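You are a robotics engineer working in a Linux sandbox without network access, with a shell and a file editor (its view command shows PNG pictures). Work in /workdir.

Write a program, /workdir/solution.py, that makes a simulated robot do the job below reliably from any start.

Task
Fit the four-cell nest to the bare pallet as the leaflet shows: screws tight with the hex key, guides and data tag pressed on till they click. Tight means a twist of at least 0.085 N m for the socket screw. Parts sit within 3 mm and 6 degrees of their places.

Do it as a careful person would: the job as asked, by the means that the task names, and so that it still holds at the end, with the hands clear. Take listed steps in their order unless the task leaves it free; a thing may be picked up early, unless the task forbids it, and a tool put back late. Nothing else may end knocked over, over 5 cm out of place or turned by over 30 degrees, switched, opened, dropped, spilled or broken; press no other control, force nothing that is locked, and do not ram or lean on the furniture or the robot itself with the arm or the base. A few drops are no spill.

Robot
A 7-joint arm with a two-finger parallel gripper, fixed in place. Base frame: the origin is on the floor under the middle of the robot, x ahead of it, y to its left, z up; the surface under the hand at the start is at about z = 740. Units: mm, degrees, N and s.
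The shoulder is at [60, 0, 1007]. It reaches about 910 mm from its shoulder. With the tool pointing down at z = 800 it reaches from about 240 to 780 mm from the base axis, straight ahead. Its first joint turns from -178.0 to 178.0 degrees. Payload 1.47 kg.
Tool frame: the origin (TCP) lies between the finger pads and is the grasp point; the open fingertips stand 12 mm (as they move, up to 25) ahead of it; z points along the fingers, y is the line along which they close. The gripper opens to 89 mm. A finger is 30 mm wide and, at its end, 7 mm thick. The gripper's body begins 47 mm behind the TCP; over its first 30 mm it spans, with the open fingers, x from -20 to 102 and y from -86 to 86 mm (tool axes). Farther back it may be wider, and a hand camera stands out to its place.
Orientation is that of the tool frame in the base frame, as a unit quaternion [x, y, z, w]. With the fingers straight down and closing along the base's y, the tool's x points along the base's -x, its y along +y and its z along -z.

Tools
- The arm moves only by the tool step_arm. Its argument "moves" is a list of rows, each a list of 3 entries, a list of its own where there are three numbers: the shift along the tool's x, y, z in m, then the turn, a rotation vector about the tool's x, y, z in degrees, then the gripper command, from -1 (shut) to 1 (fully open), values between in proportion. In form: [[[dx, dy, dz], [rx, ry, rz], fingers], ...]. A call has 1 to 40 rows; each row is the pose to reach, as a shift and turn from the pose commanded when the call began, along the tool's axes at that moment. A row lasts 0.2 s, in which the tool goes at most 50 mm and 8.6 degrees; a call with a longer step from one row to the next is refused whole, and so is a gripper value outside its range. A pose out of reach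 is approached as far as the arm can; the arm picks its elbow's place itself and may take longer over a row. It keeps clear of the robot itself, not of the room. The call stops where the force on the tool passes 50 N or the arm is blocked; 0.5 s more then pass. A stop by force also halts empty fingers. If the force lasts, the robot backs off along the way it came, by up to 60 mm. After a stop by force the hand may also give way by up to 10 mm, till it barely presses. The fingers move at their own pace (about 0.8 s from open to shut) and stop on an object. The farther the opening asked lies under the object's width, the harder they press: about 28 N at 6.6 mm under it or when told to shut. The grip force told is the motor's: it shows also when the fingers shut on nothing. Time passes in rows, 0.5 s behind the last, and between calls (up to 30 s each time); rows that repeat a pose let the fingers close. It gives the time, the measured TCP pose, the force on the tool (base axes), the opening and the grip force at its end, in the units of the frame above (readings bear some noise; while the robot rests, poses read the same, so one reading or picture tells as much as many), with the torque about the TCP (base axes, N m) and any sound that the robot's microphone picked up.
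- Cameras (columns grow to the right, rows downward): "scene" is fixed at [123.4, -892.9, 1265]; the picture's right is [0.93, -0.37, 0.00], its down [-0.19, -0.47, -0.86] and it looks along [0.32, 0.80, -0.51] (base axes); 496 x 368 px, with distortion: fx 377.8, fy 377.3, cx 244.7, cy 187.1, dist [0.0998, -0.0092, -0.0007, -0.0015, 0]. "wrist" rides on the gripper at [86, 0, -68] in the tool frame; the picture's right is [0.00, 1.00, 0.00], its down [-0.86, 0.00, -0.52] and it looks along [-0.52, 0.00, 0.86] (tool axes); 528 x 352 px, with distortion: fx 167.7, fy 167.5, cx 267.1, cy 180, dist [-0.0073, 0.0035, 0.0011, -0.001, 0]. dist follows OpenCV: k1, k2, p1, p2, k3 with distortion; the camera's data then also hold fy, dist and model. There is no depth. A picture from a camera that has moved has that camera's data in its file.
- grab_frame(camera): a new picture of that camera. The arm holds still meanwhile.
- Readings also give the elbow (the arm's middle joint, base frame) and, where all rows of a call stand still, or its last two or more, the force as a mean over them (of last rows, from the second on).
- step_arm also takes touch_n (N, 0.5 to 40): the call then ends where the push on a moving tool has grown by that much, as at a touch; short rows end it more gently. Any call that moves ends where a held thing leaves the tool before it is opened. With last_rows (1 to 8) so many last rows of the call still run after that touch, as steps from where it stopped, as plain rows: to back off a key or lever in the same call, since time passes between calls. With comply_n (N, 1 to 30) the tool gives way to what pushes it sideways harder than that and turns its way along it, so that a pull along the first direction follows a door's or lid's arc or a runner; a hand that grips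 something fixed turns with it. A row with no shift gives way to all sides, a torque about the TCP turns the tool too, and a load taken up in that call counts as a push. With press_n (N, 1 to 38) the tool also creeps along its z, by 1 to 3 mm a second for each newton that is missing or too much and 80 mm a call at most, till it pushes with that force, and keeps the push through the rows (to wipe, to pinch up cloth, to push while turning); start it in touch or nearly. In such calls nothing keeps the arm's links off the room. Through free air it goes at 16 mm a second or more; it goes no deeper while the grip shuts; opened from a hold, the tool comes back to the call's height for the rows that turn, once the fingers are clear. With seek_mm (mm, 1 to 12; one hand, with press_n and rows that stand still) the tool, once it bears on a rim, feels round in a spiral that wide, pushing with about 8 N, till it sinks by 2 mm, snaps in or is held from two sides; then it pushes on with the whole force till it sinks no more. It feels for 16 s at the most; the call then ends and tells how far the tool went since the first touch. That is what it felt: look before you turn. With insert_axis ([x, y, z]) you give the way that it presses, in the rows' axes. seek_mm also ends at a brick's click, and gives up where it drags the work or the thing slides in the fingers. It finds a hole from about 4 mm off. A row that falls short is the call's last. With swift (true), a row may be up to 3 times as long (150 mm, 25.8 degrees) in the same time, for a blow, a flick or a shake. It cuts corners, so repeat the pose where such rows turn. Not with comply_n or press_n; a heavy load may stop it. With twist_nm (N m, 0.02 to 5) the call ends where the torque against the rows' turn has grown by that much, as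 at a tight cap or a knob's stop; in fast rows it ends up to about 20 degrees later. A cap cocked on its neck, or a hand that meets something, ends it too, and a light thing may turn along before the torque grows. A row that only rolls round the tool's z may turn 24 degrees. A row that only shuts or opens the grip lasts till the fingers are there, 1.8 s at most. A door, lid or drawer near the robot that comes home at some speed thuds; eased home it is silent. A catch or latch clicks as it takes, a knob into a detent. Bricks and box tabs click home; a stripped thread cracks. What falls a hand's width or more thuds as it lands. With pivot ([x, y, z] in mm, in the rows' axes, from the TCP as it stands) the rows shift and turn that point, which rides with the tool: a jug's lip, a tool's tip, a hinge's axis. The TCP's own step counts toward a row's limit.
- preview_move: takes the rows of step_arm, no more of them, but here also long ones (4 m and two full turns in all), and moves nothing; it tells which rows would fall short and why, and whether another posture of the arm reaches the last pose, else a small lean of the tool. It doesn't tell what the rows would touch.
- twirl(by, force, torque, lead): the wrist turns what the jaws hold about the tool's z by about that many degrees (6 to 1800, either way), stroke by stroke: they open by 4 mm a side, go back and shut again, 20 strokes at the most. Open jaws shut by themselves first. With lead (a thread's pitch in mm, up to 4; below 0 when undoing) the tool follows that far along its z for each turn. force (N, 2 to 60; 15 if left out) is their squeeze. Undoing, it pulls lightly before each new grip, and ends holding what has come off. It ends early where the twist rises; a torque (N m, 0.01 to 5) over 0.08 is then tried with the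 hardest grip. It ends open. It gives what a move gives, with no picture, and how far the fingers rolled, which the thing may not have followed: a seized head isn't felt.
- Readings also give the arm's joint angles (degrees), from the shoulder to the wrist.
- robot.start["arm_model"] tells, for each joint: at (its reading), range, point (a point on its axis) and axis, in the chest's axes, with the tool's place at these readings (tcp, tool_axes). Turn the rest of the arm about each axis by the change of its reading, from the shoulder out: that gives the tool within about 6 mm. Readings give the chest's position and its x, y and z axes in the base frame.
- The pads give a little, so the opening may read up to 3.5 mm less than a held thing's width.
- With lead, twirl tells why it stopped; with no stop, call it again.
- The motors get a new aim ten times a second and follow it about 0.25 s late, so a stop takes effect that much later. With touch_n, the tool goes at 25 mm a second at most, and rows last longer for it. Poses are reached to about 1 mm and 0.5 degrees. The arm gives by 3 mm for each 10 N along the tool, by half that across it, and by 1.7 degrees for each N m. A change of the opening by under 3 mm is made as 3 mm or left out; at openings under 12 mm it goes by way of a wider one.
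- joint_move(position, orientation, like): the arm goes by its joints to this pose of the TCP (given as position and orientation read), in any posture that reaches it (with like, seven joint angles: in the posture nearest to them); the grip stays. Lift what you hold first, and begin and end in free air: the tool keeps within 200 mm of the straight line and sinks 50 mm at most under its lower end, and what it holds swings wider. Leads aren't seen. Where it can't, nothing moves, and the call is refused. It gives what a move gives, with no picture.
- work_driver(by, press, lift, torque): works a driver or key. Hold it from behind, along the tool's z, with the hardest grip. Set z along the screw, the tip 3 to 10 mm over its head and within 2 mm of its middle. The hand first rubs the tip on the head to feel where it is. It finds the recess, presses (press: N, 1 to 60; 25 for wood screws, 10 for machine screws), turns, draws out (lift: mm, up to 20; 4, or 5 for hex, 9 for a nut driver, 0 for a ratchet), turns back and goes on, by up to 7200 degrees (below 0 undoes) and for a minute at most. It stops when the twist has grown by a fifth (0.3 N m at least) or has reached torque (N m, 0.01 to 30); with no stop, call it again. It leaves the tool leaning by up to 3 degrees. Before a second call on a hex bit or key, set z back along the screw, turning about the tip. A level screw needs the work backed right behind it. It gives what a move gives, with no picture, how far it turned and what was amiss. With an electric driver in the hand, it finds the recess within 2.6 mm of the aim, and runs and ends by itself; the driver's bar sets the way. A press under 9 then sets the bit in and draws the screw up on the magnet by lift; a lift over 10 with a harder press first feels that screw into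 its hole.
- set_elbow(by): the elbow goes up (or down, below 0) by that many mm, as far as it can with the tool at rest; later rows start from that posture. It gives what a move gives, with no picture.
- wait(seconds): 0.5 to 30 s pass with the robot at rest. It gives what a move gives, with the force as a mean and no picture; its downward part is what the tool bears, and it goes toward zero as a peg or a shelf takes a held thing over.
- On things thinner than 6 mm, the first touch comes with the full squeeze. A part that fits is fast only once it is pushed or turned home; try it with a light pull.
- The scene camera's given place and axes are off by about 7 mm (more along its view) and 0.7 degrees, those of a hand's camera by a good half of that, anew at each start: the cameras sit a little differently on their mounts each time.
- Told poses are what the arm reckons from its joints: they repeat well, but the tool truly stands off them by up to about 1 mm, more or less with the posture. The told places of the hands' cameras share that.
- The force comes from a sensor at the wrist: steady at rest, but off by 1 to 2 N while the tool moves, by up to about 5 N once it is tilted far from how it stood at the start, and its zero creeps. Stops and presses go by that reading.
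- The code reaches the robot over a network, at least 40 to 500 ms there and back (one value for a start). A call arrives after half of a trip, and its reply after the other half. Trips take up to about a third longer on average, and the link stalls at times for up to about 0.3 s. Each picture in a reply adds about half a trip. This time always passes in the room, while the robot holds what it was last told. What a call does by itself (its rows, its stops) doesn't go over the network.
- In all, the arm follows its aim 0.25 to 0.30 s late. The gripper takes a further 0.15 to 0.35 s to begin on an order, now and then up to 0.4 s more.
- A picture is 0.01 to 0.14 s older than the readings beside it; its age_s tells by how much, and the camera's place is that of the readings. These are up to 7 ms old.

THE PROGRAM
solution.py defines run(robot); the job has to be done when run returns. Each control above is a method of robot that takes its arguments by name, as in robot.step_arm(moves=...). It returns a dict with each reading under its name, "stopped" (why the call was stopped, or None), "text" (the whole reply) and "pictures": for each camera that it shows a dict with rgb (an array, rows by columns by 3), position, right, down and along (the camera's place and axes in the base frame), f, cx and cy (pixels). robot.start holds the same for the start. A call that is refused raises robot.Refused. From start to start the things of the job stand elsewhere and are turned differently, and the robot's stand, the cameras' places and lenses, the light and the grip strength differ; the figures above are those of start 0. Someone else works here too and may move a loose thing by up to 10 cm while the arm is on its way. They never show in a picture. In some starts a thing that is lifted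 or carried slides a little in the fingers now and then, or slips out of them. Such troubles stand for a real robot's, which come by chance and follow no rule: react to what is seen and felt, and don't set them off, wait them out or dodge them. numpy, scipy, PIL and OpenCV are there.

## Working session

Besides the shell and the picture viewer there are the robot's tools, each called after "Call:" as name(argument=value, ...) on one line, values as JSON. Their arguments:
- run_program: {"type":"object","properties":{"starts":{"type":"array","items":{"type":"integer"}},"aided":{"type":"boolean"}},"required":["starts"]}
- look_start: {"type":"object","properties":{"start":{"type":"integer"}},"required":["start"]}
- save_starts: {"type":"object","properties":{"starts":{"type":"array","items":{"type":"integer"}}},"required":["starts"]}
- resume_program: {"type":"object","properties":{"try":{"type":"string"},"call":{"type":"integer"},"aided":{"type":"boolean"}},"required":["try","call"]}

Start 0 reads:
time_s: 0.0
position: [457.8, -69.1, 1053.6]
orientation: [-0.001, 1.0, 0.0, 0.0]
wrist_force: [0.0, 0.0, 0.0]
moment: [0.0, 0.0, 0.0]
width: 88.8
grasp_force: 0.1
joint angles: [-94.8, -44.4, 60.1, 115.2, 37.3, 90.7, 136.8]
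elbow: [121.0, 182.1, 1235.0]
chest position: [0.1, 0.2, 1007.1]
chest axes: [[1.0, 0.0004, 0.0], [-0.0004, 1.0, 0.0], [0.0, 0.0, 1.0]]
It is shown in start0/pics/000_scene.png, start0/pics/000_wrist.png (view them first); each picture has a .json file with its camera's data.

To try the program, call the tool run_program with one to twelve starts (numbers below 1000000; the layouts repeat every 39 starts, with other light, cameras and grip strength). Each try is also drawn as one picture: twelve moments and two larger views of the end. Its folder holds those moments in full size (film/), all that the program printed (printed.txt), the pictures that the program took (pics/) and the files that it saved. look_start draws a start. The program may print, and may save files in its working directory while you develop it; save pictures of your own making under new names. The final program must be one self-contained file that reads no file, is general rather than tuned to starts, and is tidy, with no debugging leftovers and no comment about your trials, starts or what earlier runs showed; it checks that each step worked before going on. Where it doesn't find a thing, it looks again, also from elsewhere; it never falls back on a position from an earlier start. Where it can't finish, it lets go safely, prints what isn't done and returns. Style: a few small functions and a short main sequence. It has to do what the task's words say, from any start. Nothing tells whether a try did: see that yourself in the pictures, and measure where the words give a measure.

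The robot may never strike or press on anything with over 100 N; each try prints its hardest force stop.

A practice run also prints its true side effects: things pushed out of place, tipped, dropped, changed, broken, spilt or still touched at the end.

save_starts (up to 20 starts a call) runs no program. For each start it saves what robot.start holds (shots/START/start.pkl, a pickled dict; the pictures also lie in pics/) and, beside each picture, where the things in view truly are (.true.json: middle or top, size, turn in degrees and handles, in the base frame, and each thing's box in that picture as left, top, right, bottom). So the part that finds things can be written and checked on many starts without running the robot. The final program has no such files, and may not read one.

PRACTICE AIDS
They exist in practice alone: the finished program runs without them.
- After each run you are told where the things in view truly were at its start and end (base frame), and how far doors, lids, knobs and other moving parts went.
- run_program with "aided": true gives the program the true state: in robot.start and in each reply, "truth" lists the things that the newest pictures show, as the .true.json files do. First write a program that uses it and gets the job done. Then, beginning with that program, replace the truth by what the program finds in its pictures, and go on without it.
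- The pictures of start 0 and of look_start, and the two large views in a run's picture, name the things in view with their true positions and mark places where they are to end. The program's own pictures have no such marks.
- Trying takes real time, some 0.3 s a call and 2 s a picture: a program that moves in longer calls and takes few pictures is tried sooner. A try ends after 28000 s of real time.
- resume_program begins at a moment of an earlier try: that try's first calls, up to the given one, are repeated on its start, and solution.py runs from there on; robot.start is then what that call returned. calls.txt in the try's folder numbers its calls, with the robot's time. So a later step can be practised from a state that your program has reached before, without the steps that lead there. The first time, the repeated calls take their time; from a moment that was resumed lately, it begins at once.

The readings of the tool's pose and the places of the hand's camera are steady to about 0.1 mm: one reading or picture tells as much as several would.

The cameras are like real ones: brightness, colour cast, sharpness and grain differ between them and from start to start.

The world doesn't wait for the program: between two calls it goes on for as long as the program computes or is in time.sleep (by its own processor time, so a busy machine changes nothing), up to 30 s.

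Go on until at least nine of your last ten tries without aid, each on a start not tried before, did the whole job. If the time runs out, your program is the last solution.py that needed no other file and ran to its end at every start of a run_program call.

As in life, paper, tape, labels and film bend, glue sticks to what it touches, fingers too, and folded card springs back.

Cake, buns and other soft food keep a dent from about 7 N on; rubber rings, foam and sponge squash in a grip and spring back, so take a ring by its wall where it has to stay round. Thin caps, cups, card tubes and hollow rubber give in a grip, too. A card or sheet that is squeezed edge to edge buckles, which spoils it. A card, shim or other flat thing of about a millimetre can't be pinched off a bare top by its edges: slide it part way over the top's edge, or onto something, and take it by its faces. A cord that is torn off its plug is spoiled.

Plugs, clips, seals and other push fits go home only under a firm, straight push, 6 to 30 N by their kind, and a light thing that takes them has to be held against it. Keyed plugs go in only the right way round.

```bash
cd /workdir; ls -laR . | head -50; cat start0/pics/*.json
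```

```text
.:
total 16
drwxr-xr-x  4 agent agent 4096 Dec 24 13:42 .
drwxr-xr-x 22 root  root  4096 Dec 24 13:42 ..
drwxr-xr-x  2 agent agent 4096 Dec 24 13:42 pics
drwxr-xr-x  3 agent agent 4096 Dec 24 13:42 start0

./pics:
total 8
drwxr-xr-x 2 agent agent 4096 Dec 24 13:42 .
drwxr-xr-x 4 agent agent 4096 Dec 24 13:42 ..

./start0:
total 12
drwxr-xr-x 3 agent agent 4096 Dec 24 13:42 .
drwxr-xr-x 4 agent agent 4096 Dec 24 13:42 ..
drwxr-xr-x 2 agent agent 4096 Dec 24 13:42 pics

./start0/pics:
total 588
drwxr-xr-x 2 agent agent   4096 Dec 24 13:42 .
drwxr-xr-x 3 agent agent   4096 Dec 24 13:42 ..
-rw-r--r-- 1 agent agent    277 Jan  1  1970 000_scene.json
-rw-r--r-- 1 agent agent 313045 Jan  1  1970 000_scene.png
-rw-r--r-- 1 agent agent    269 Jan  1  1970 000_wrist.json
-rw-r--r-- 1 agent agent 266564 Jan  1  1970 000_wrist.png
{"position": [123.4, -892.9, 1265.0], "right": [0.9299, -0.3677, 0.0], "down": [-0.1872, -0.4735, -0.8606], "along": [0.3165, 0.8003, -0.5092], "f": 377.8, "cx": 244.7, "cy": 187.1, "fy": 377.3, "dist": [0.0998, -0.0092, -0.0007, -0.0015, 0], "model": "radial", "age_s": 0.063}{"position": [370.8, -69.7, 1122.0], "right": [-0.0008, 1.0, 0.0002], "down": [0.8559, 0.0005, 0.517], "along": [0.517, 0.0006, -0.8559], "f": 167.7, "cx": 267.1, "cy": 180.0, "fy": 167.5, "dist": [-0.0073, 0.0035, 0.0011, -0.001, 0], "model": "radial", "age_s": 0.049}
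```

View /workdir/start0/pics/000_scene.png

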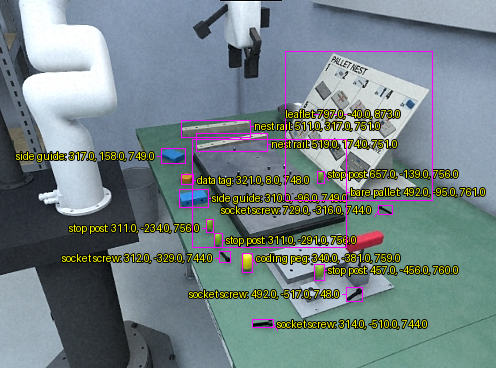

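View /workdir/start0/pics/000_wrist.png

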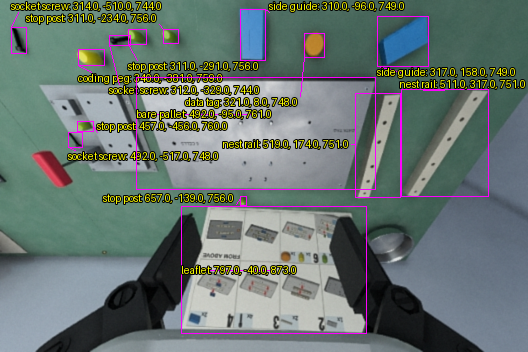

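Call:
save_starts(starts=[0,1,2,3,4,5,6,7,8,9,10,11,12,13,14,15,16,17,18,19])

```text
shots/0: start.pkl, pics/000_scene.true.json, pics/000_wrist.true.json
shots/1: start.pkl, pics/000_scene.true.json, pics/000_wrist.true.json
shots/2: start.pkl, pics/000_scene.true.json, pics/000_wrist.true.json
shots/3: start.pkl, pics/000_scene.true.json, pics/000_wrist.true.json
shots/4: start.pkl, pics/000_scene.true.json, pics/000_wrist.true.json
shots/5: start.pkl, pics/000_scene.true.json, pics/000_wrist.true.json
shots/6: start.pkl, pics/000_scene.true.json, pics/000_wrist.true.json
shots/7: start.pkl, pics/000_scene.true.json, pics/000_wrist.true.json
shots/8: start.pkl, pics/000_scene.true.json, pics/000_wrist.true.json
shots/9: start.pkl, pics/000_scene.true.json, pics/000_wrist.true.json
shots/10: start.pkl, pics/000_scene.true.json, pics/000_wrist.true.json
shots/11: start.pkl, pics/000_scene.true.json, pics/000_wrist.true.json
shots/12: start.pkl, pics/000_scene.true.json, pics/000_wrist.true.json
shots/13: start.pkl, pics/000_scene.true.json, pics/000_wrist.true.json
shots/14: start.pkl, pics/000_scene.true.json, pics/000_wrist.true.json
shots/15: start.pkl, pics/000_scene.true.json, pics/000_wrist.true.json
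shots/16: start.pkl, pics/000_scene.true.json, pics/000_wrist.true.json
shots/17: start.pkl, pics/000_scene.true.json, pics/000_wrist.true.json
shots/18: start.pkl, pics/000_scene.true.json, pics/000_wrist.true.json
shots/19: start.pkl, pics/000_scene.true.json, pics/000_wrist.true.json
```

Call:
look_start(start=1)

```text
time_s: 0.0
position: [429.9, 230.2, 1036.9]
orientation: [0.001, 1.0, 0.0, -0.001]
wrist_force: [0.0, 0.0, 0.0]
moment: [0.0, 0.0, 0.0]
width: 88.9
grasp_force: 0.1
joint angles: [40.1, -8.4, -7.7, 114.5, -1.1, 73.9, -147.1]
elbow: [71.2, -0.2, 1304.1]
chest position: [0.0, -0.1, 1006.9]
chest axes: [[1.0, 0.0004, 0.0], [-0.0004, 1.0, 0.0], [0.0, 0.0, 1.0]]
pictures: runs/002_start1/pics/000_scene.png, runs/002_start1/pics/000_wrist.png
```

```bash
cd /workdir; ls shots/0 shots/0/pics; cat shots/0/pics/000_scene.true.json; echo; cat shots/0/pics/000_wrist.true.json; python3 -c "
import pickle
d=pickle.load(open('shots/0/start.pkl','rb'))
for k,v in d.items():
    if k!='pictures': print(k,v)
for k,v in d['pictures'].items(): print(k,{a:(b if a!='rgb' else b.shape) for a,b in v.items()})
"; nproc; free -g; python3 -V; pip list 2>/dev/null
```

```text
shots/0:
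pics
start.pkl

shots/0/pics:
000_scene.json
000_scene.png
000_scene.true.json
000_wrist.json
000_wrist.png
000_wrist.true.json
{"time_s": 0.0, "things": [{"name": "nest rail", "centre": [519.0, 174.0, 751.0], "size": [244.0, 28.0, 22.0], "yaw": 4.0, "tilt": 0, "foot_top_z": [740.0, 762.0], "box": [196, 133, 267, 151]}, {"name": "stop post", "centre": [311.0, -234.0, 756.0], "size": [16.0, 16.0, 32.0], "yaw": 119.0, "tilt": 0, "foot_top_z": [740.0, 772.0], "box": [206, 219, 213, 232]}, {"name": "stop post", "centre": [311.0, -291.0, 756.0], "size": [16.0, 16.0, 32.0], "yaw": -89.0, "tilt": 0, "foot_top_z": [740.0, 772.0], "box": [214, 233, 222, 247]}, {"name": "nest rail", "centre": [511.0, 317.0, 751.0], "size": [244.0, 28.0, 22.0], "yaw": -4.0, "tilt": 0, "foot_top_z": [740.0, 762.0], "box": [181, 120, 250, 137]}, {"name": "stop post", "centre": [657.0, -139.0, 756.0], "size": [16.0, 16.0, 32.0], "yaw": 44.0, "tilt": 0, "foot_top_z": [740.0, 772.0], "box": [317, 171, 324, 183]}, {"name": "stop post", "centre": [457.0, -456.0, 760.0], "size": [16.0, 16.0, 32.0], "yaw": -85.0, "tilt": 0, "foot_top_z": [744.0, 776.0], "box": [314, 264, 324, 280]}, {"name": "coding peg", "centre": [340.0, -381.0, 759.0], "size": [20.0, 20.0, 38.0], "yaw": -109.0, "tilt": 0, "foot_top_z": [740.0, 778.0], "box": [242, 253, 252, 272]}, {"name": "side guide", "centre": [317.0, 158.0, 749.0], "size": [64.0, 18.0, 40.0], "yaw": -61.0, "tilt": 90, "foot_top_z": [740.0, 758.0], "box": [161, 148, 185, 163]}, {"name": "socket screw", "centre": [729.0, -316.0, 744.0], "size": [10.0, 10.0, 34.0], "yaw": 1.0, "tilt": 85, "foot_top_z": [736.0, 751.0], "box": [378, 205, 392, 214]}, {"name": "socket screw", "centre": [492.0, -517.0, 748.0], "size": [10.0, 10.0, 34.0], "yaw": -168.0, "tilt": 85, "foot_top_z":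 [741.0, 754.0], "box": [346, 287, 362, 301]}, {"name": "side guide", "centre": [310.0, -96.0, 749.0], "size": [64.0, 18.0, 40.0], "yaw": 179.0, "tilt": 90, "foot_top_z": [740.0, 758.0], "box": [179, 189, 208, 207]}, {"name": "socket screw", "centre": [314.0, -510.0, 744.0], "size": [10.0, 10.0, 34.0], "yaw": -126.0, "tilt": 85, "foot_top_z": [736.0, 751.0], "box": [252, 319, 273, 327]}, {"name": "socket screw", "centre": [312.0, -329.0, 744.0], "size": [10.0, 10.0, 34.0], "yaw": 171.0, "tilt": 85, "foot_top_z": [736.0, 751.0], "box": [219, 251, 230, 262]}, {"name": "data tag", "centre": [321.0, 8.0, 748.0], "size": [32.0, 32.0, 16.0], "yaw": 53.0, "tilt": 0, "foot_top_z": [740.0, 756.0], "box": [181, 174, 193, 184]}, {"name": "bare pallet", "centre": [492.0, -95.0, 761.0], "size": [446.0, 248.0, 42.0], "yaw": -90.0, "tilt": 0, "foot_top_z": [740.0, 782.0], "box": [192, 139, 346, 247]}, {"name": "leaflet", "centre": [797.0, -40.0, 873.0], "size": [420.0, 193.0, 265.0], "yaw": -93.0, "tilt": 0, "foot_top_z": [740.0, 1005.0], "box": [285, 51, 432, 200]}]}
{"time_s": 0.0, "things": [{"name": "nest rail", "centre": [519.0, 174.0, 751.0], "size": [244.0, 28.0, 22.0], "yaw": 4.0, "tilt": 0, "foot_top_z": [740.0, 762.0], "box": [355, 93, 400, 197]}, {"name": "stop post", "centre": [311.0, -234.0, 756.0], "size": [16.0, 16.0, 32.0], "yaw": 119.0, "tilt": 0, "foot_top_z": [740.0, 772.0], "box": [163, 29, 178, 43]}, {"name": "stop post", "centre": [311.0, -291.0, 756.0], "size": [16.0, 16.0, 32.0], "yaw": -89.0, "tilt": 0, "foot_top_z": [740.0, 772.0], "box": [128, 29, 146, 44]}, {"name": "nest rail", "centre": [511.0, 317.0, 751.0], "size": [244.0, 28.0, 22.0], "yaw": -4.0, "tilt": 0, "foot_top_z": [740.0, 762.0], "box": [401, 89, 488, 196]}, {"name": "stop post", "centre": [657.0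, -139.0, 756.0], "size": [16.0, 16.0, 32.0], "yaw": 44.0, "tilt": 0, "foot_top_z": [740.0, 772.0], "box": [240, 196, 246, 205]}, {"name": "stop post", "centre": [457.0, -456.0, 760.0], "size": [16.0, 16.0, 32.0], "yaw": -85.0, "tilt": 0, "foot_top_z": [744.0, 776.0], "box": [77, 121, 93, 131]}, {"name": "coding peg", "centre": [340.0, -381.0, 759.0], "size": [20.0, 20.0, 38.0], "yaw": -109.0, "tilt": 0, "foot_top_z": [740.0, 778.0], "box": [78, 49, 104, 65]}, {"name": "side guide", "centre": [317.0, 158.0, 749.0], "size": [64.0, 18.0, 40.0], "yaw": -61.0, "tilt": 90, "foot_top_z": [740.0, 758.0], "box": [377, 16, 428, 66]}, {"name": "socket screw", "centre": [729.0, -316.0, 744.0], "size": [10.0, 10.0, 34.0], "yaw": 1.0, "tilt": 85, "foot_top_z": [736.0, 751.0]}, {"name": "socket screw", "centre": [492.0, -517.0, 748.0], "size": [10.0, 10.0, 34.0], "yaw": -168.0, "tilt": 85, "foot_top_z": [741.0, 754.0], "box": [68, 132, 82, 147]}, {"name": "side guide", "centre": [310.0, -96.0, 749.0], "size": [64.0, 18.0, 40.0], "yaw": 179.0, "tilt": 90, "foot_top_z": [740.0, 758.0], "box": [240, 9, 265, 60]}, {"name": "socket screw", "centre": [314.0, -510.0, 744.0], "size": [10.0, 10.0, 34.0], "yaw": -126.0, "tilt": 85, "foot_top_z": [736.0, 751.0], "box": [11, 27, 26, 53]}, {"name": "socket screw", "centre": [312.0, -329.0, 744.0], "size": [10.0, 10.0, 34.0], "yaw": 171.0, "tilt": 85, "foot_top_z": [736.0, 751.0], "box": [109, 35, 130, 45]}, {"name": "data tag", "centre": [321.0, 8.0, 748.0], "size": [32.0, 32.0, 16.0], "yaw": 53.0, "tilt": 0, "foot_top_z": [740.0, 756.0], "box": [304, 33, 324, 57]}, {"name": "bare pallet", "centre": [492.0, -95.0, 761.0], "size": [446.0, 248.0, 42.0], "yaw": -90.0, "tilt": 0, "foot_top_z": [740.0, 782.0], "box": [136, 77, 375, 189]}, {"name": "leaflet",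 "centre": [797.0, -40.0, 873.0], "size": [420.0, 193.0, 265.0], "yaw": -93.0, "tilt": 0, "foot_top_z": [740.0, 1005.0], "box": [181, 206, 366, 333]}]}stopped None
text time_s: 0.0
position: [457.8, -69.1, 1053.6]
orientation: [-0.001, 1.0, 0.0, 0.0]
wrist_force: [0.0, 0.0, 0.0]
moment: [0.0, 0.0, 0.0]
width: 88.8
grasp_force: 0.1
joint angles: [-94.8, -44.4, 60.1, 115.2, 37.3, 90.7, 136.8]
elbow: [121.0, 182.1, 1235.0]
chest position: [0.1, 0.2, 1007.1]
chest axes: [[1.0, 0.0004, 0.0], [-0.0004, 1.0, 0.0], [0.0, 0.0, 1.0]]
time_s 0.0
position [457.8, -69.1, 1053.6]
orientation [-0.001, 1.0, 0.0, 0.0]
wrist_force [0.0, 0.0, 0.0]
moment [0.0, 0.0, 0.0]
width 88.8
grasp_force 0.1
joint angles [-94.8, -44.4, 60.1, 115.2, 37.3, 90.7, 136.8]
elbow [121.0, 182.1, 1235.0]
chest position [0.1, 0.2, 1007.1]
chest axes [[1.0, 0.0004, 0.0], [-0.0004, 1.0, 0.0], [0.0, 0.0, 1.0]]
arm_model {'at': [-94.77, -44.37, 60.05, 115.18, 37.28, 90.69, 136.81], 'range': [[-175.0, 175.0], [-116.0, 118.0], [-175.0, 175.0], [-3.0, 181.0], [-175.0, 175.0], [-95.0, 178.0], [-175.0, 175.0]], 'point': [[60.0, 0.0, 0.0], [60.0, 0.0, 0.0], [77.0, 204.2, 209.4], [120.8, 181.7, 227.8], [402.4, -17.6, 293.4], [402.4, -17.6, 293.4], [457.8, -69.6, 196.4]], 'axis': [[0.0, 0.0, 1.0], [0.9965, -0.0832, 0.0], [0.0582, 0.6969, 0.7148], [0.549, 0.5757, -0.606], [0.7298, -0.6836, 0.0117], [0.6836, 0.7298, -0.0005], [-0.0006, -0.0001, -1.0]], 'slides': [False, False, False, False, False, False, False], 'tcp': [457.7, -69.6, 46.6], 'tool_axes': [[-1.0, -0.0012, 0.0006], [-0.0012, 1.0, -0.0001], [-0.0006, -0.0001, -1.0]]}
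scene {'position': array([ 123.4, -892.9, 1265. ]), 'right': array([ 0.9299, -0.3677,  0.    ]), 'down': array([-0.1872, -0.4735, -0.8606]), 'along': array([ 0.3165,  0.8003, -0.5092]), 'f': 377.8, 'cx': 244.7, 'cy': 187.1, 'fy': 377.3, 'dist': array([ 0.0998, -0.0092, -0.0007, -0.0015,  0.    ]), 'model': 'radial', 'age_s': 0.063, 'rgb': (368, 496, 3)}
wrist {'position': array([ 370.8,  -69.7, 1122. ]), 'right': array([-8.e-04,  1.e+00,  2.e-04]), 'down': array([8.559e-01, 5.000e-04, 5.170e-01]), 'along': array([ 5.170e-01,  6.000e-04, -8.559e-01]), 'f': 167.7, 'cx': 267.1, 'cy': 180.0, 'fy': 167.5, 'dist': array([-0.0073,  0.0035,  0.0011, -0.001 ,  0.    ]), 'model': 'radial', 'age_s': 0.049, 'rgb': (352, 528, 3)}
2
               total        used        free      shared  buff/cache   available
Mem:               3           0           3           0           0           3
Swap:              0           0           0
Python 3.13.15
```

View /workdir/runs/002_start1/pics/000_scene.png

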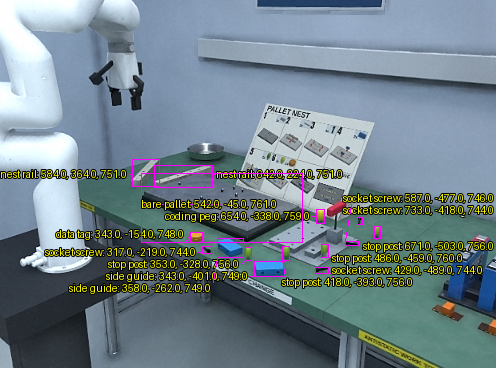

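View /workdir/runs/002_start1/pics/000_wrist.png

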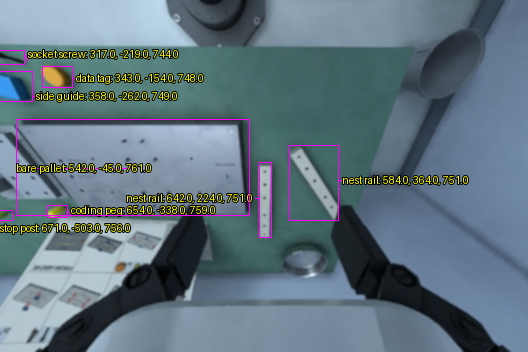

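```bash
cd /workdir; mkdir -p v; cat > up.py <<'E'
import sys,cv2
# up.py in out scale [x0 y0 x1 y1]
a=sys.argv
im=cv2.imread(a[1]); s=float(a[3])
if len(a)>4:
    x0,y0,x1,y1=map(int,a[4:8]); im=im[y0:y1,x0:x1]
cv2.imwrite(a[2],cv2.resize(im,None,fx=s,fy=s,interpolation=cv2.INTER_CUBIC))
E
python3 up.py shots/0/pics/000_scene.png v/a.png 4 150 40 450 340; python3 up.py shots/0/pics/000_wrist.png v/b.png 2.5; python3 -c "
import cv2,numpy,scipy;print(cv2.__version__,numpy.__version__,scipy.__version__)"
```

```text
4.12.0 2.3.5 1.16.1
```

View /workdir/v/a.png

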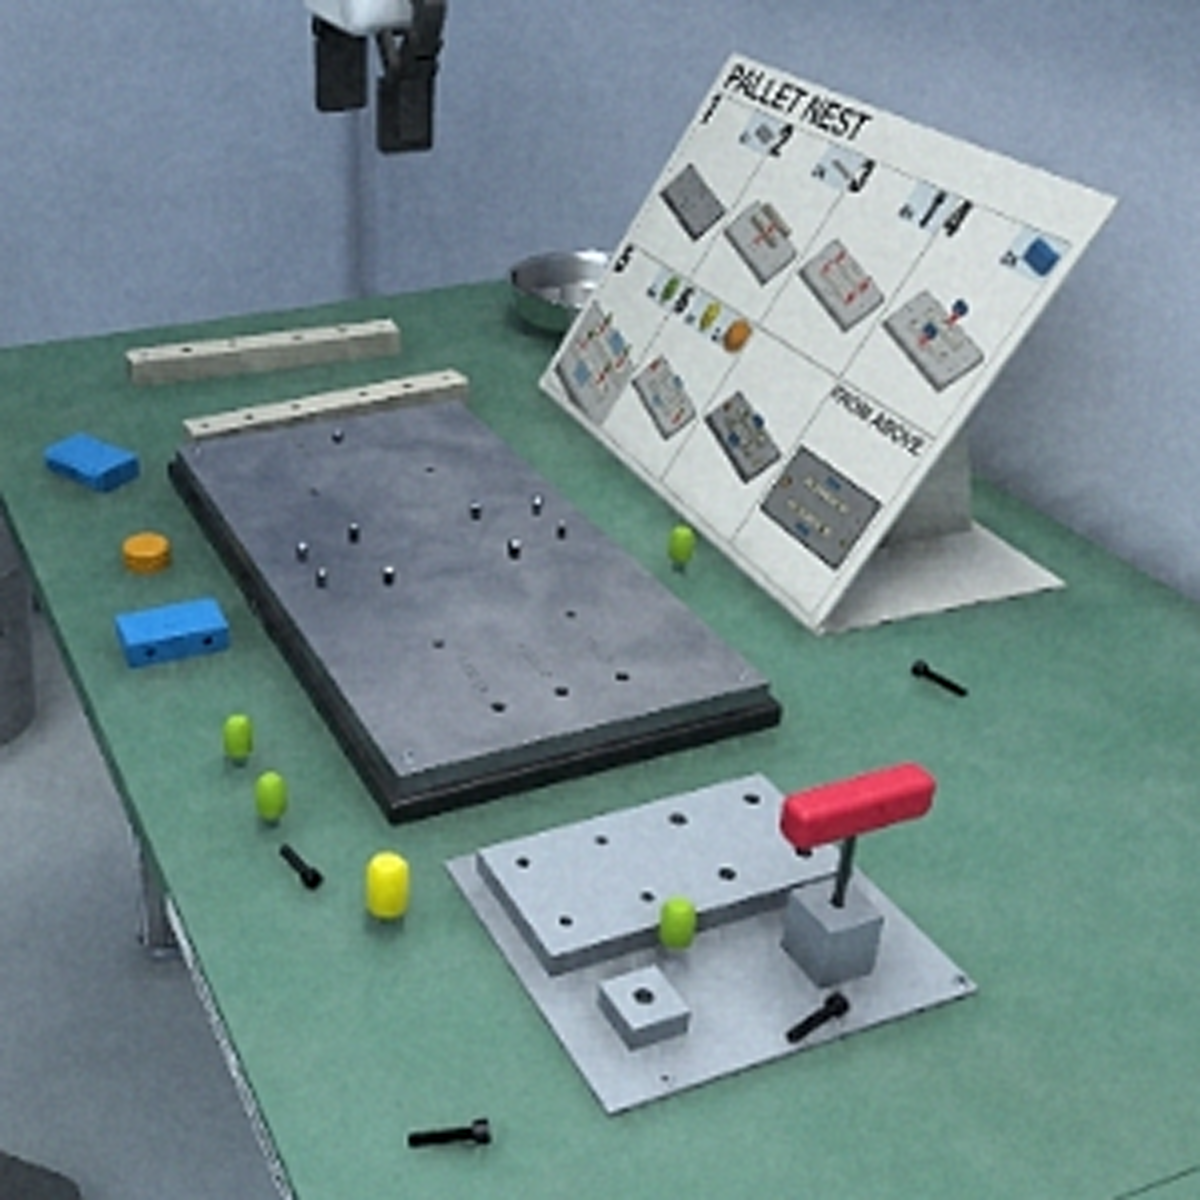

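View /workdir/v/b.png

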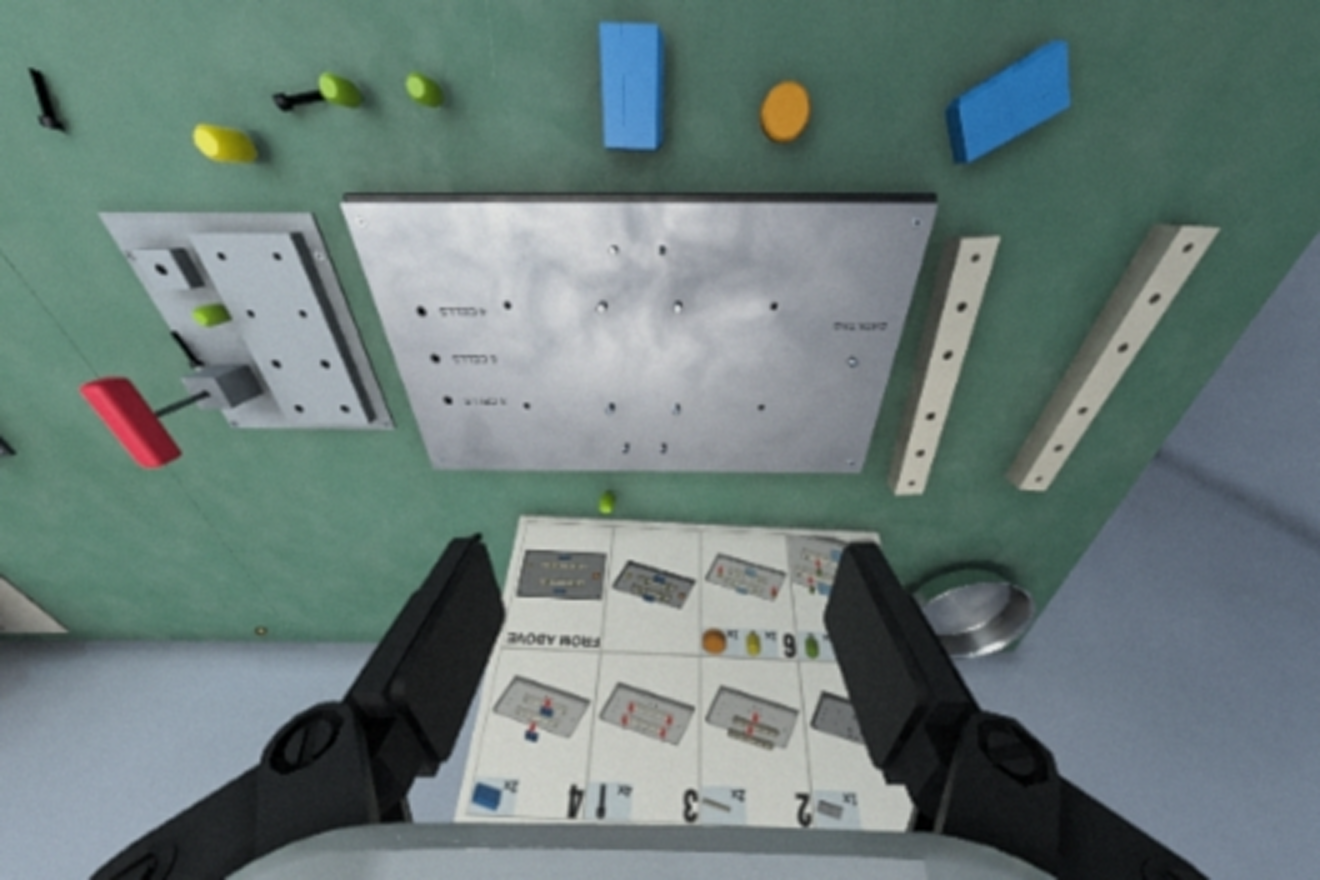

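Call:
save_starts(starts=[20,21,22,23,24,25,26,27,28,29,30,31,32,33,34,35,36,37,38])

```text
shots/20: start.pkl, pics/000_scene.true.json, pics/000_wrist.true.json
shots/21: start.pkl, pics/000_scene.true.json, pics/000_wrist.true.json
shots/22: start.pkl, pics/000_scene.true.json, pics/000_wrist.true.json
shots/23: start.pkl, pics/000_scene.true.json, pics/000_wrist.true.json
shots/24: start.pkl, pics/000_scene.true.json, pics/000_wrist.true.json
shots/25: start.pkl, pics/000_scene.true.json, pics/000_wrist.true.json
shots/26: start.pkl, pics/000_scene.true.json, pics/000_wrist.true.json
shots/27: start.pkl, pics/000_scene.true.json, pics/000_wrist.true.json
shots/28: start.pkl, pics/000_scene.true.json, pics/000_wrist.true.json
shots/29: start.pkl, pics/000_scene.true.json, pics/000_wrist.true.json
shots/30: start.pkl, pics/000_scene.true.json, pics/000_wrist.true.json
shots/31: start.pkl, pics/000_scene.true.json, pics/000_wrist.true.json
shots/32: start.pkl, pics/000_scene.true.json, pics/000_wrist.true.json
shots/33: start.pkl, pics/000_scene.true.json, pics/000_wrist.true.json
shots/34: start.pkl, pics/000_scene.true.json, pics/000_wrist.true.json
shots/35: start.pkl, pics/000_scene.true.json, pics/000_wrist.true.json
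shots/36: start.pkl, pics/000_scene.true.json, pics/000_wrist.true.json
shots/37: start.pkl, pics/000_scene.true.json, pics/000_wrist.true.json
shots/38: start.pkl, pics/000_scene.true.json, pics/000_wrist.true.json
```

```bash
cd /workdir; cat > mont.py <<'E'
import sys,cv2,numpy as np
# mont.py out cols scale files...
a=sys.argv; cols=int(a[2]); s=float(a[3]); ims=[cv2.imread(f) for f in a[4:]]
ims=[cv2.resize(i,None,fx=s,fy=s,interpolation=cv2.INTER_CUBIC if s>1 else cv2.INTER_AREA) for i in ims]
h=max(i.shape[0] for i in ims); w=max(i.shape[1] for i in ims)
rows=(len(ims)+cols-1)//cols
M=np.zeros((rows*h,cols*w,3),np.uint8)
for k,i in enumerate(ims):
    M[k//cols*h:k//cols*h+i.shape[0],k%cols*w:k%cols*w+i.shape[1]]=i
    cv2.putText(M,'/'.join(a[4+k].split('/')[-3:])[-28:],(k%cols*w+3,k//cols*h+12),0,0.4,(0,255,255),1)
cv2.imwrite(a[1],M)
E
python3 mont.py v/a.png 4 1 $(for i in 2 3 4 5 6 7 8 9 10 11 12 13; do echo shots/$i/pics/000_scene.png; done)
python3 mont.py v/b.png 4 0.95 $(for i in 2 3 4 5 6 7 8 9 10 11 12 13; do echo shots/$i/pics/000_wrist.png; done)
```

```text
(no output)
```

View /workdir/v/a.png

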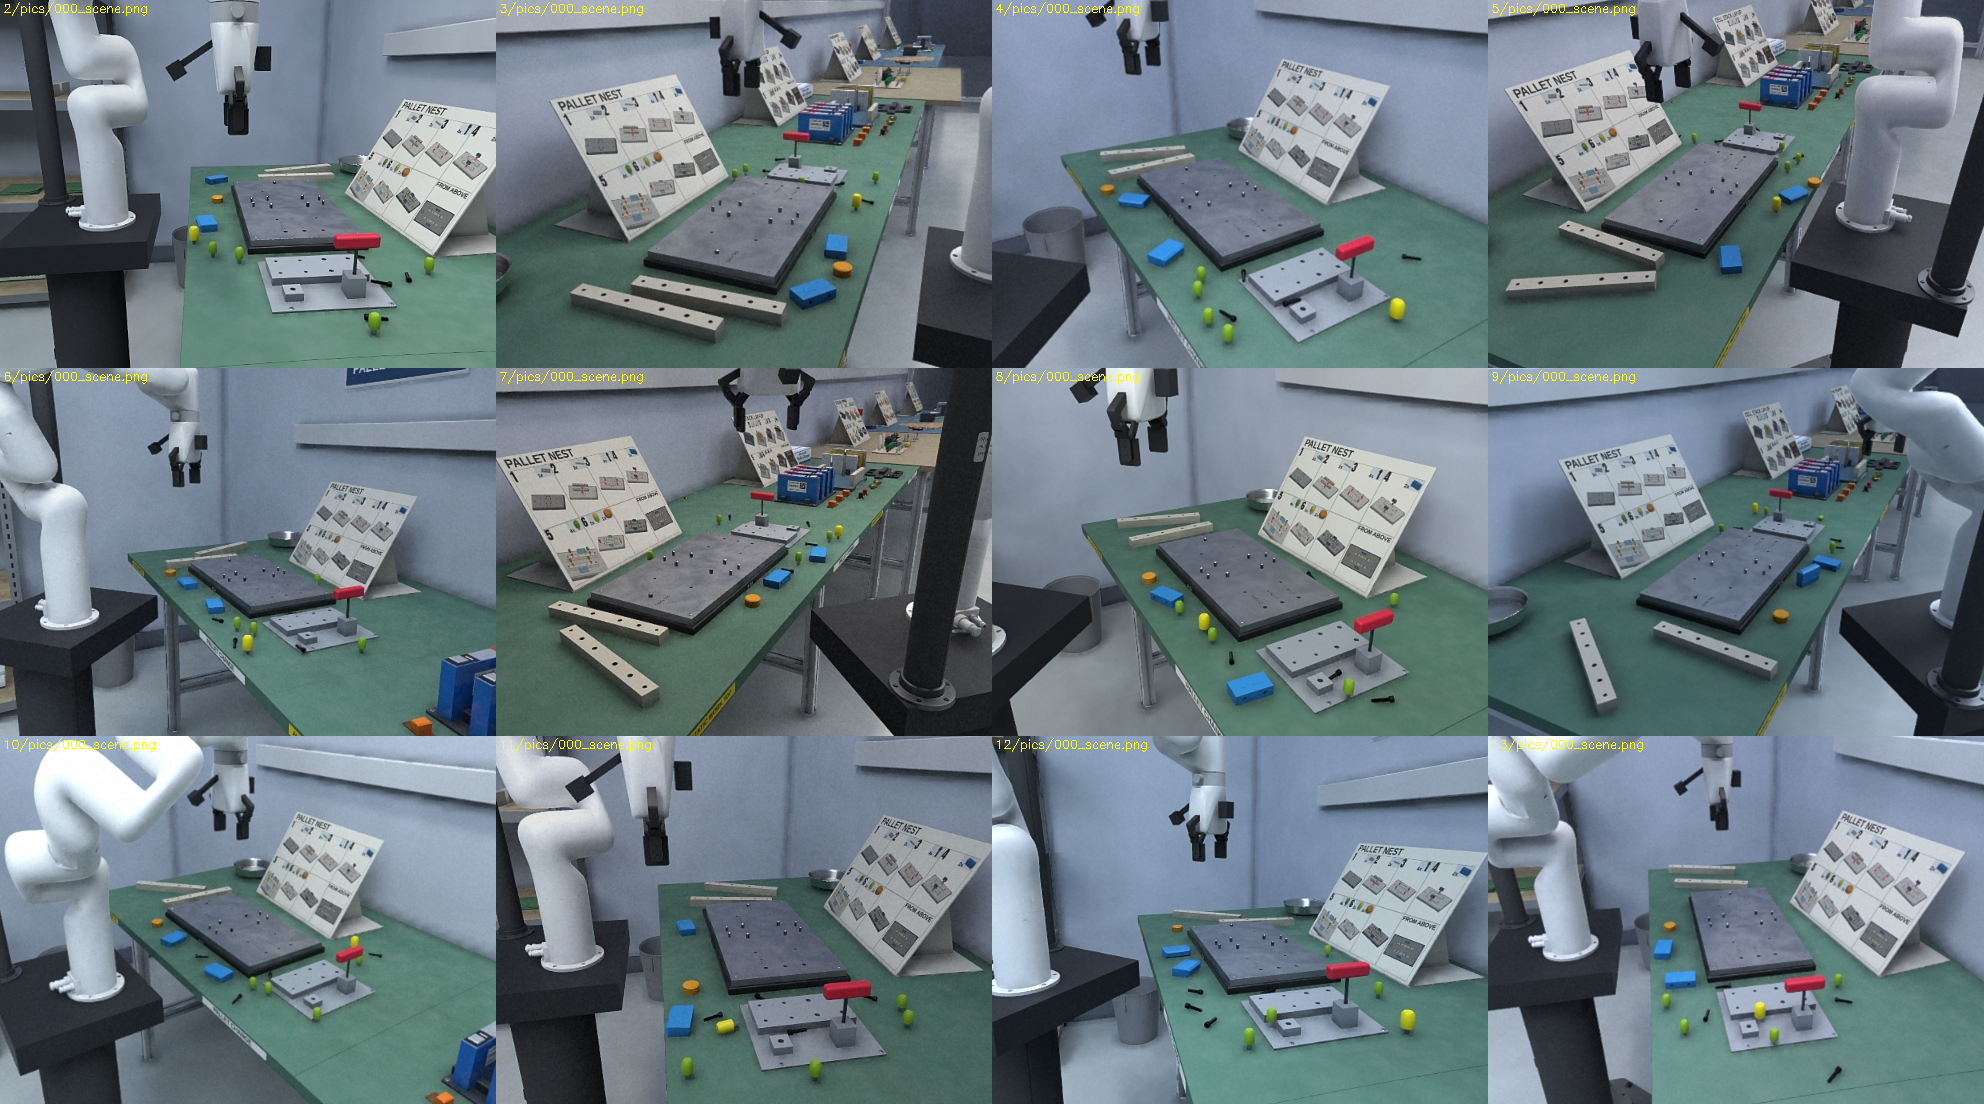

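View /workdir/v/b.png

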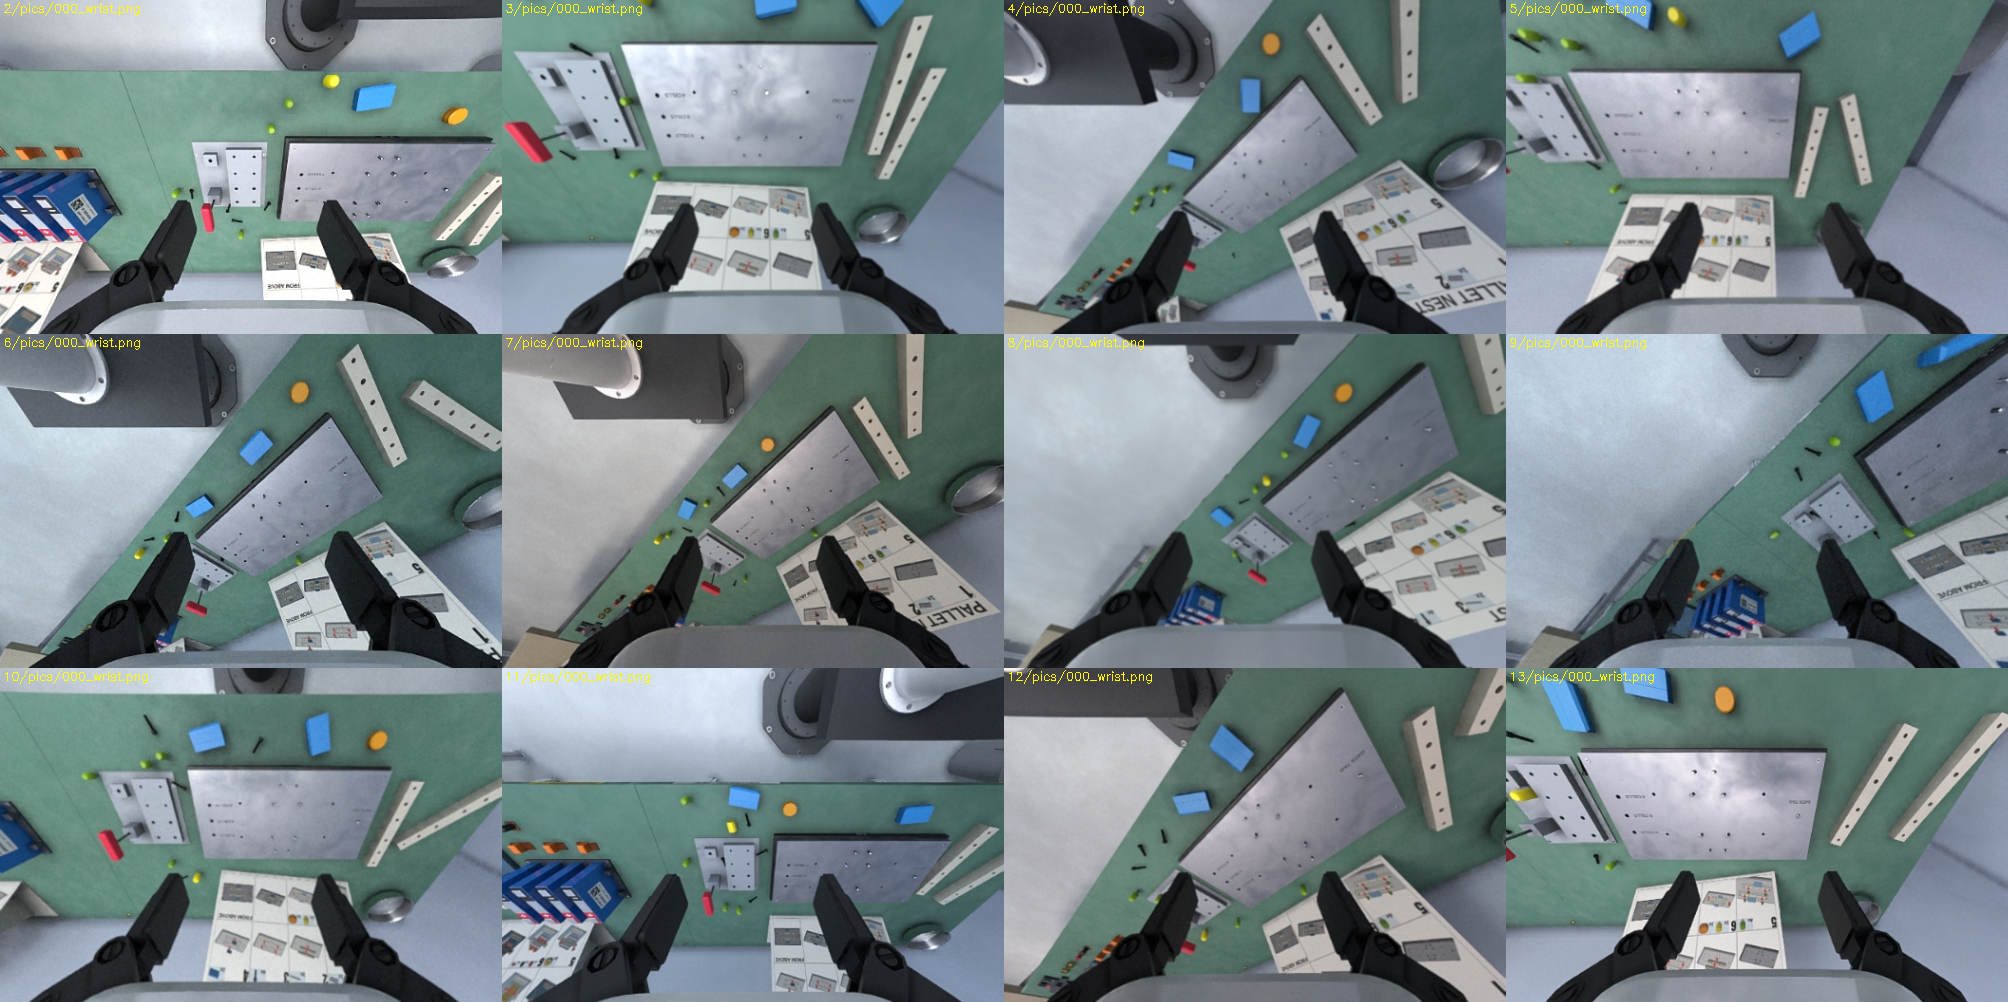

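```bash
cd /workdir; cat > tab.py <<'E'
import json,numpy as np,pickle
for s in range(39):
    T={}
    for c in ('scene','wrist'):
        for t in json.load(open(f'shots/{s}/pics/000_{c}.true.json'))['things']:
            T[(t['name'],tuple(t['centre']))]=t
    d=pickle.load(open(f'shots/{s}/start.pkl','rb'))
    P=[t for t in T.values() if t['name']=='bare pallet'][0]
    a=np.radians(P['yaw']); R=np.array([[np.cos(a),np.sin(a)],[-np.sin(a),np.cos(a)]])
    def loc(t): 
        q=R@(np.array(t['centre'][:2])-P['centre'][:2]); return f"{q[0]:.0f},{q[1]:.0f}"
    L=[t for t in T.values() if t['name']=='leaflet'][0]
    n={}
    for t in T.values(): n[t['name']]=n.get(t['name'],0)+1
    odd=[(t['name'],t['tilt'],t['centre'][2]-P['foot_top_z'][0]) for t in T.values() if (t['name'] in('stop post','coding peg','data tag','nest rail') and t['tilt']>3) or (t['name']=='side guide' and t['tilt']!=90) or (t['name']=='socket screw' and t['tilt']!=85)]
    rmax=max(np.hypot(*t['centre'][:2]) for t in T.values() if t['name']!='leaflet')
    rmin=min(np.hypot(*t['centre'][:2]) for t in T.values() if t['name']!='leaflet')
    print(s,'P',P['centre'],P['yaw'],'L',loc(L),L['yaw']-P['yaw'],'n',sum(n.values()),f'r {rmin:.0f}-{rmax:.0f}',odd,[k for k in n if k not in('stop post','coding peg','data tag','nest rail','side guide','socket screw','bare pallet','leaflet')])
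E
python3 tab.py
```

```text
0 P [492.0, -95.0, 761.0] -90.0 L -55,305 -3.0 n 16 r 321-795 [] []Traceback (most recent call last):
  File "/workdir/tab.py", line 12, in <module>
    L=[t for t in T.values() if t['name']=='leaflet'][0]
      ~~~~~~~~~~~~~~~~~~~~~~~~~~~~~~~~~~~~~~~~~~~~~~~^^^
IndexError: list index out of range
```

```bash
cd /workdir; sed -i "s/L=\[t for t in T.values() if t\['name'\]=='leaflet'\]\[0\]/L=([t for t in T.values() if t['name']=='leaflet']+[P])[0]/" tab.py; python3 tab.py
```

```text
0 P [492.0, -95.0, 761.0] -90.0 L -55,305 -3.0 n 16 r 321-795 [] []
1 P [542.0, -45.0, 761.0] -90.0 L 0,0 0.0 n 15 r 376-844 [('socket screw', 76, 6.0)] []
2 P [492.0, 5.0, 761.0] -90.0 L 0,0 0.0 n 16 r 295-755 [('socket screw', 95, 6.0)] ['hex key']
3 P [492.0, 5.0, 761.0] -90.0 L 59,285 -3.0 n 16 r 311-745 [('socket screw', 95, 6.0), ('socket screw', 95, 6.0)] []
4 P [344.0, 493.0, 761.0] -45.0 L 0,0 0.0 n 15 r 405-844 [('socket screw', 96, 6.0)] []
5 P [442.0, 55.0, 761.0] -90.0 L 31,291 -1.0 n 16 r 223-707 [('socket screw', 94, 6.0), ('socket screw', 93, 6.0)] []
6 P [380.0, 387.0, 761.0] -45.0 L 0,0 0.0 n 14 r 377-727 [] []
7 P [380.0, 387.0, 761.0] -45.0 L 0,0 0.0 n 13 r 381-781 [] []
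8 P [450.0, 387.0, 761.0] -45.0 L 0,0 0.0 n 15 r 407-868 [] []Traceback (most recent call last):
  File "/workdir/tab.py", line 8, in <module>
    P=[t for t in T.values() if t['name']=='bare pallet'][0]
      ~~~~~~~~~~~~~~~~~~~~~~~~~~~~~~~~~~~~~~~~~~~~~~~~~~~^^^
IndexError: list index out of range
```

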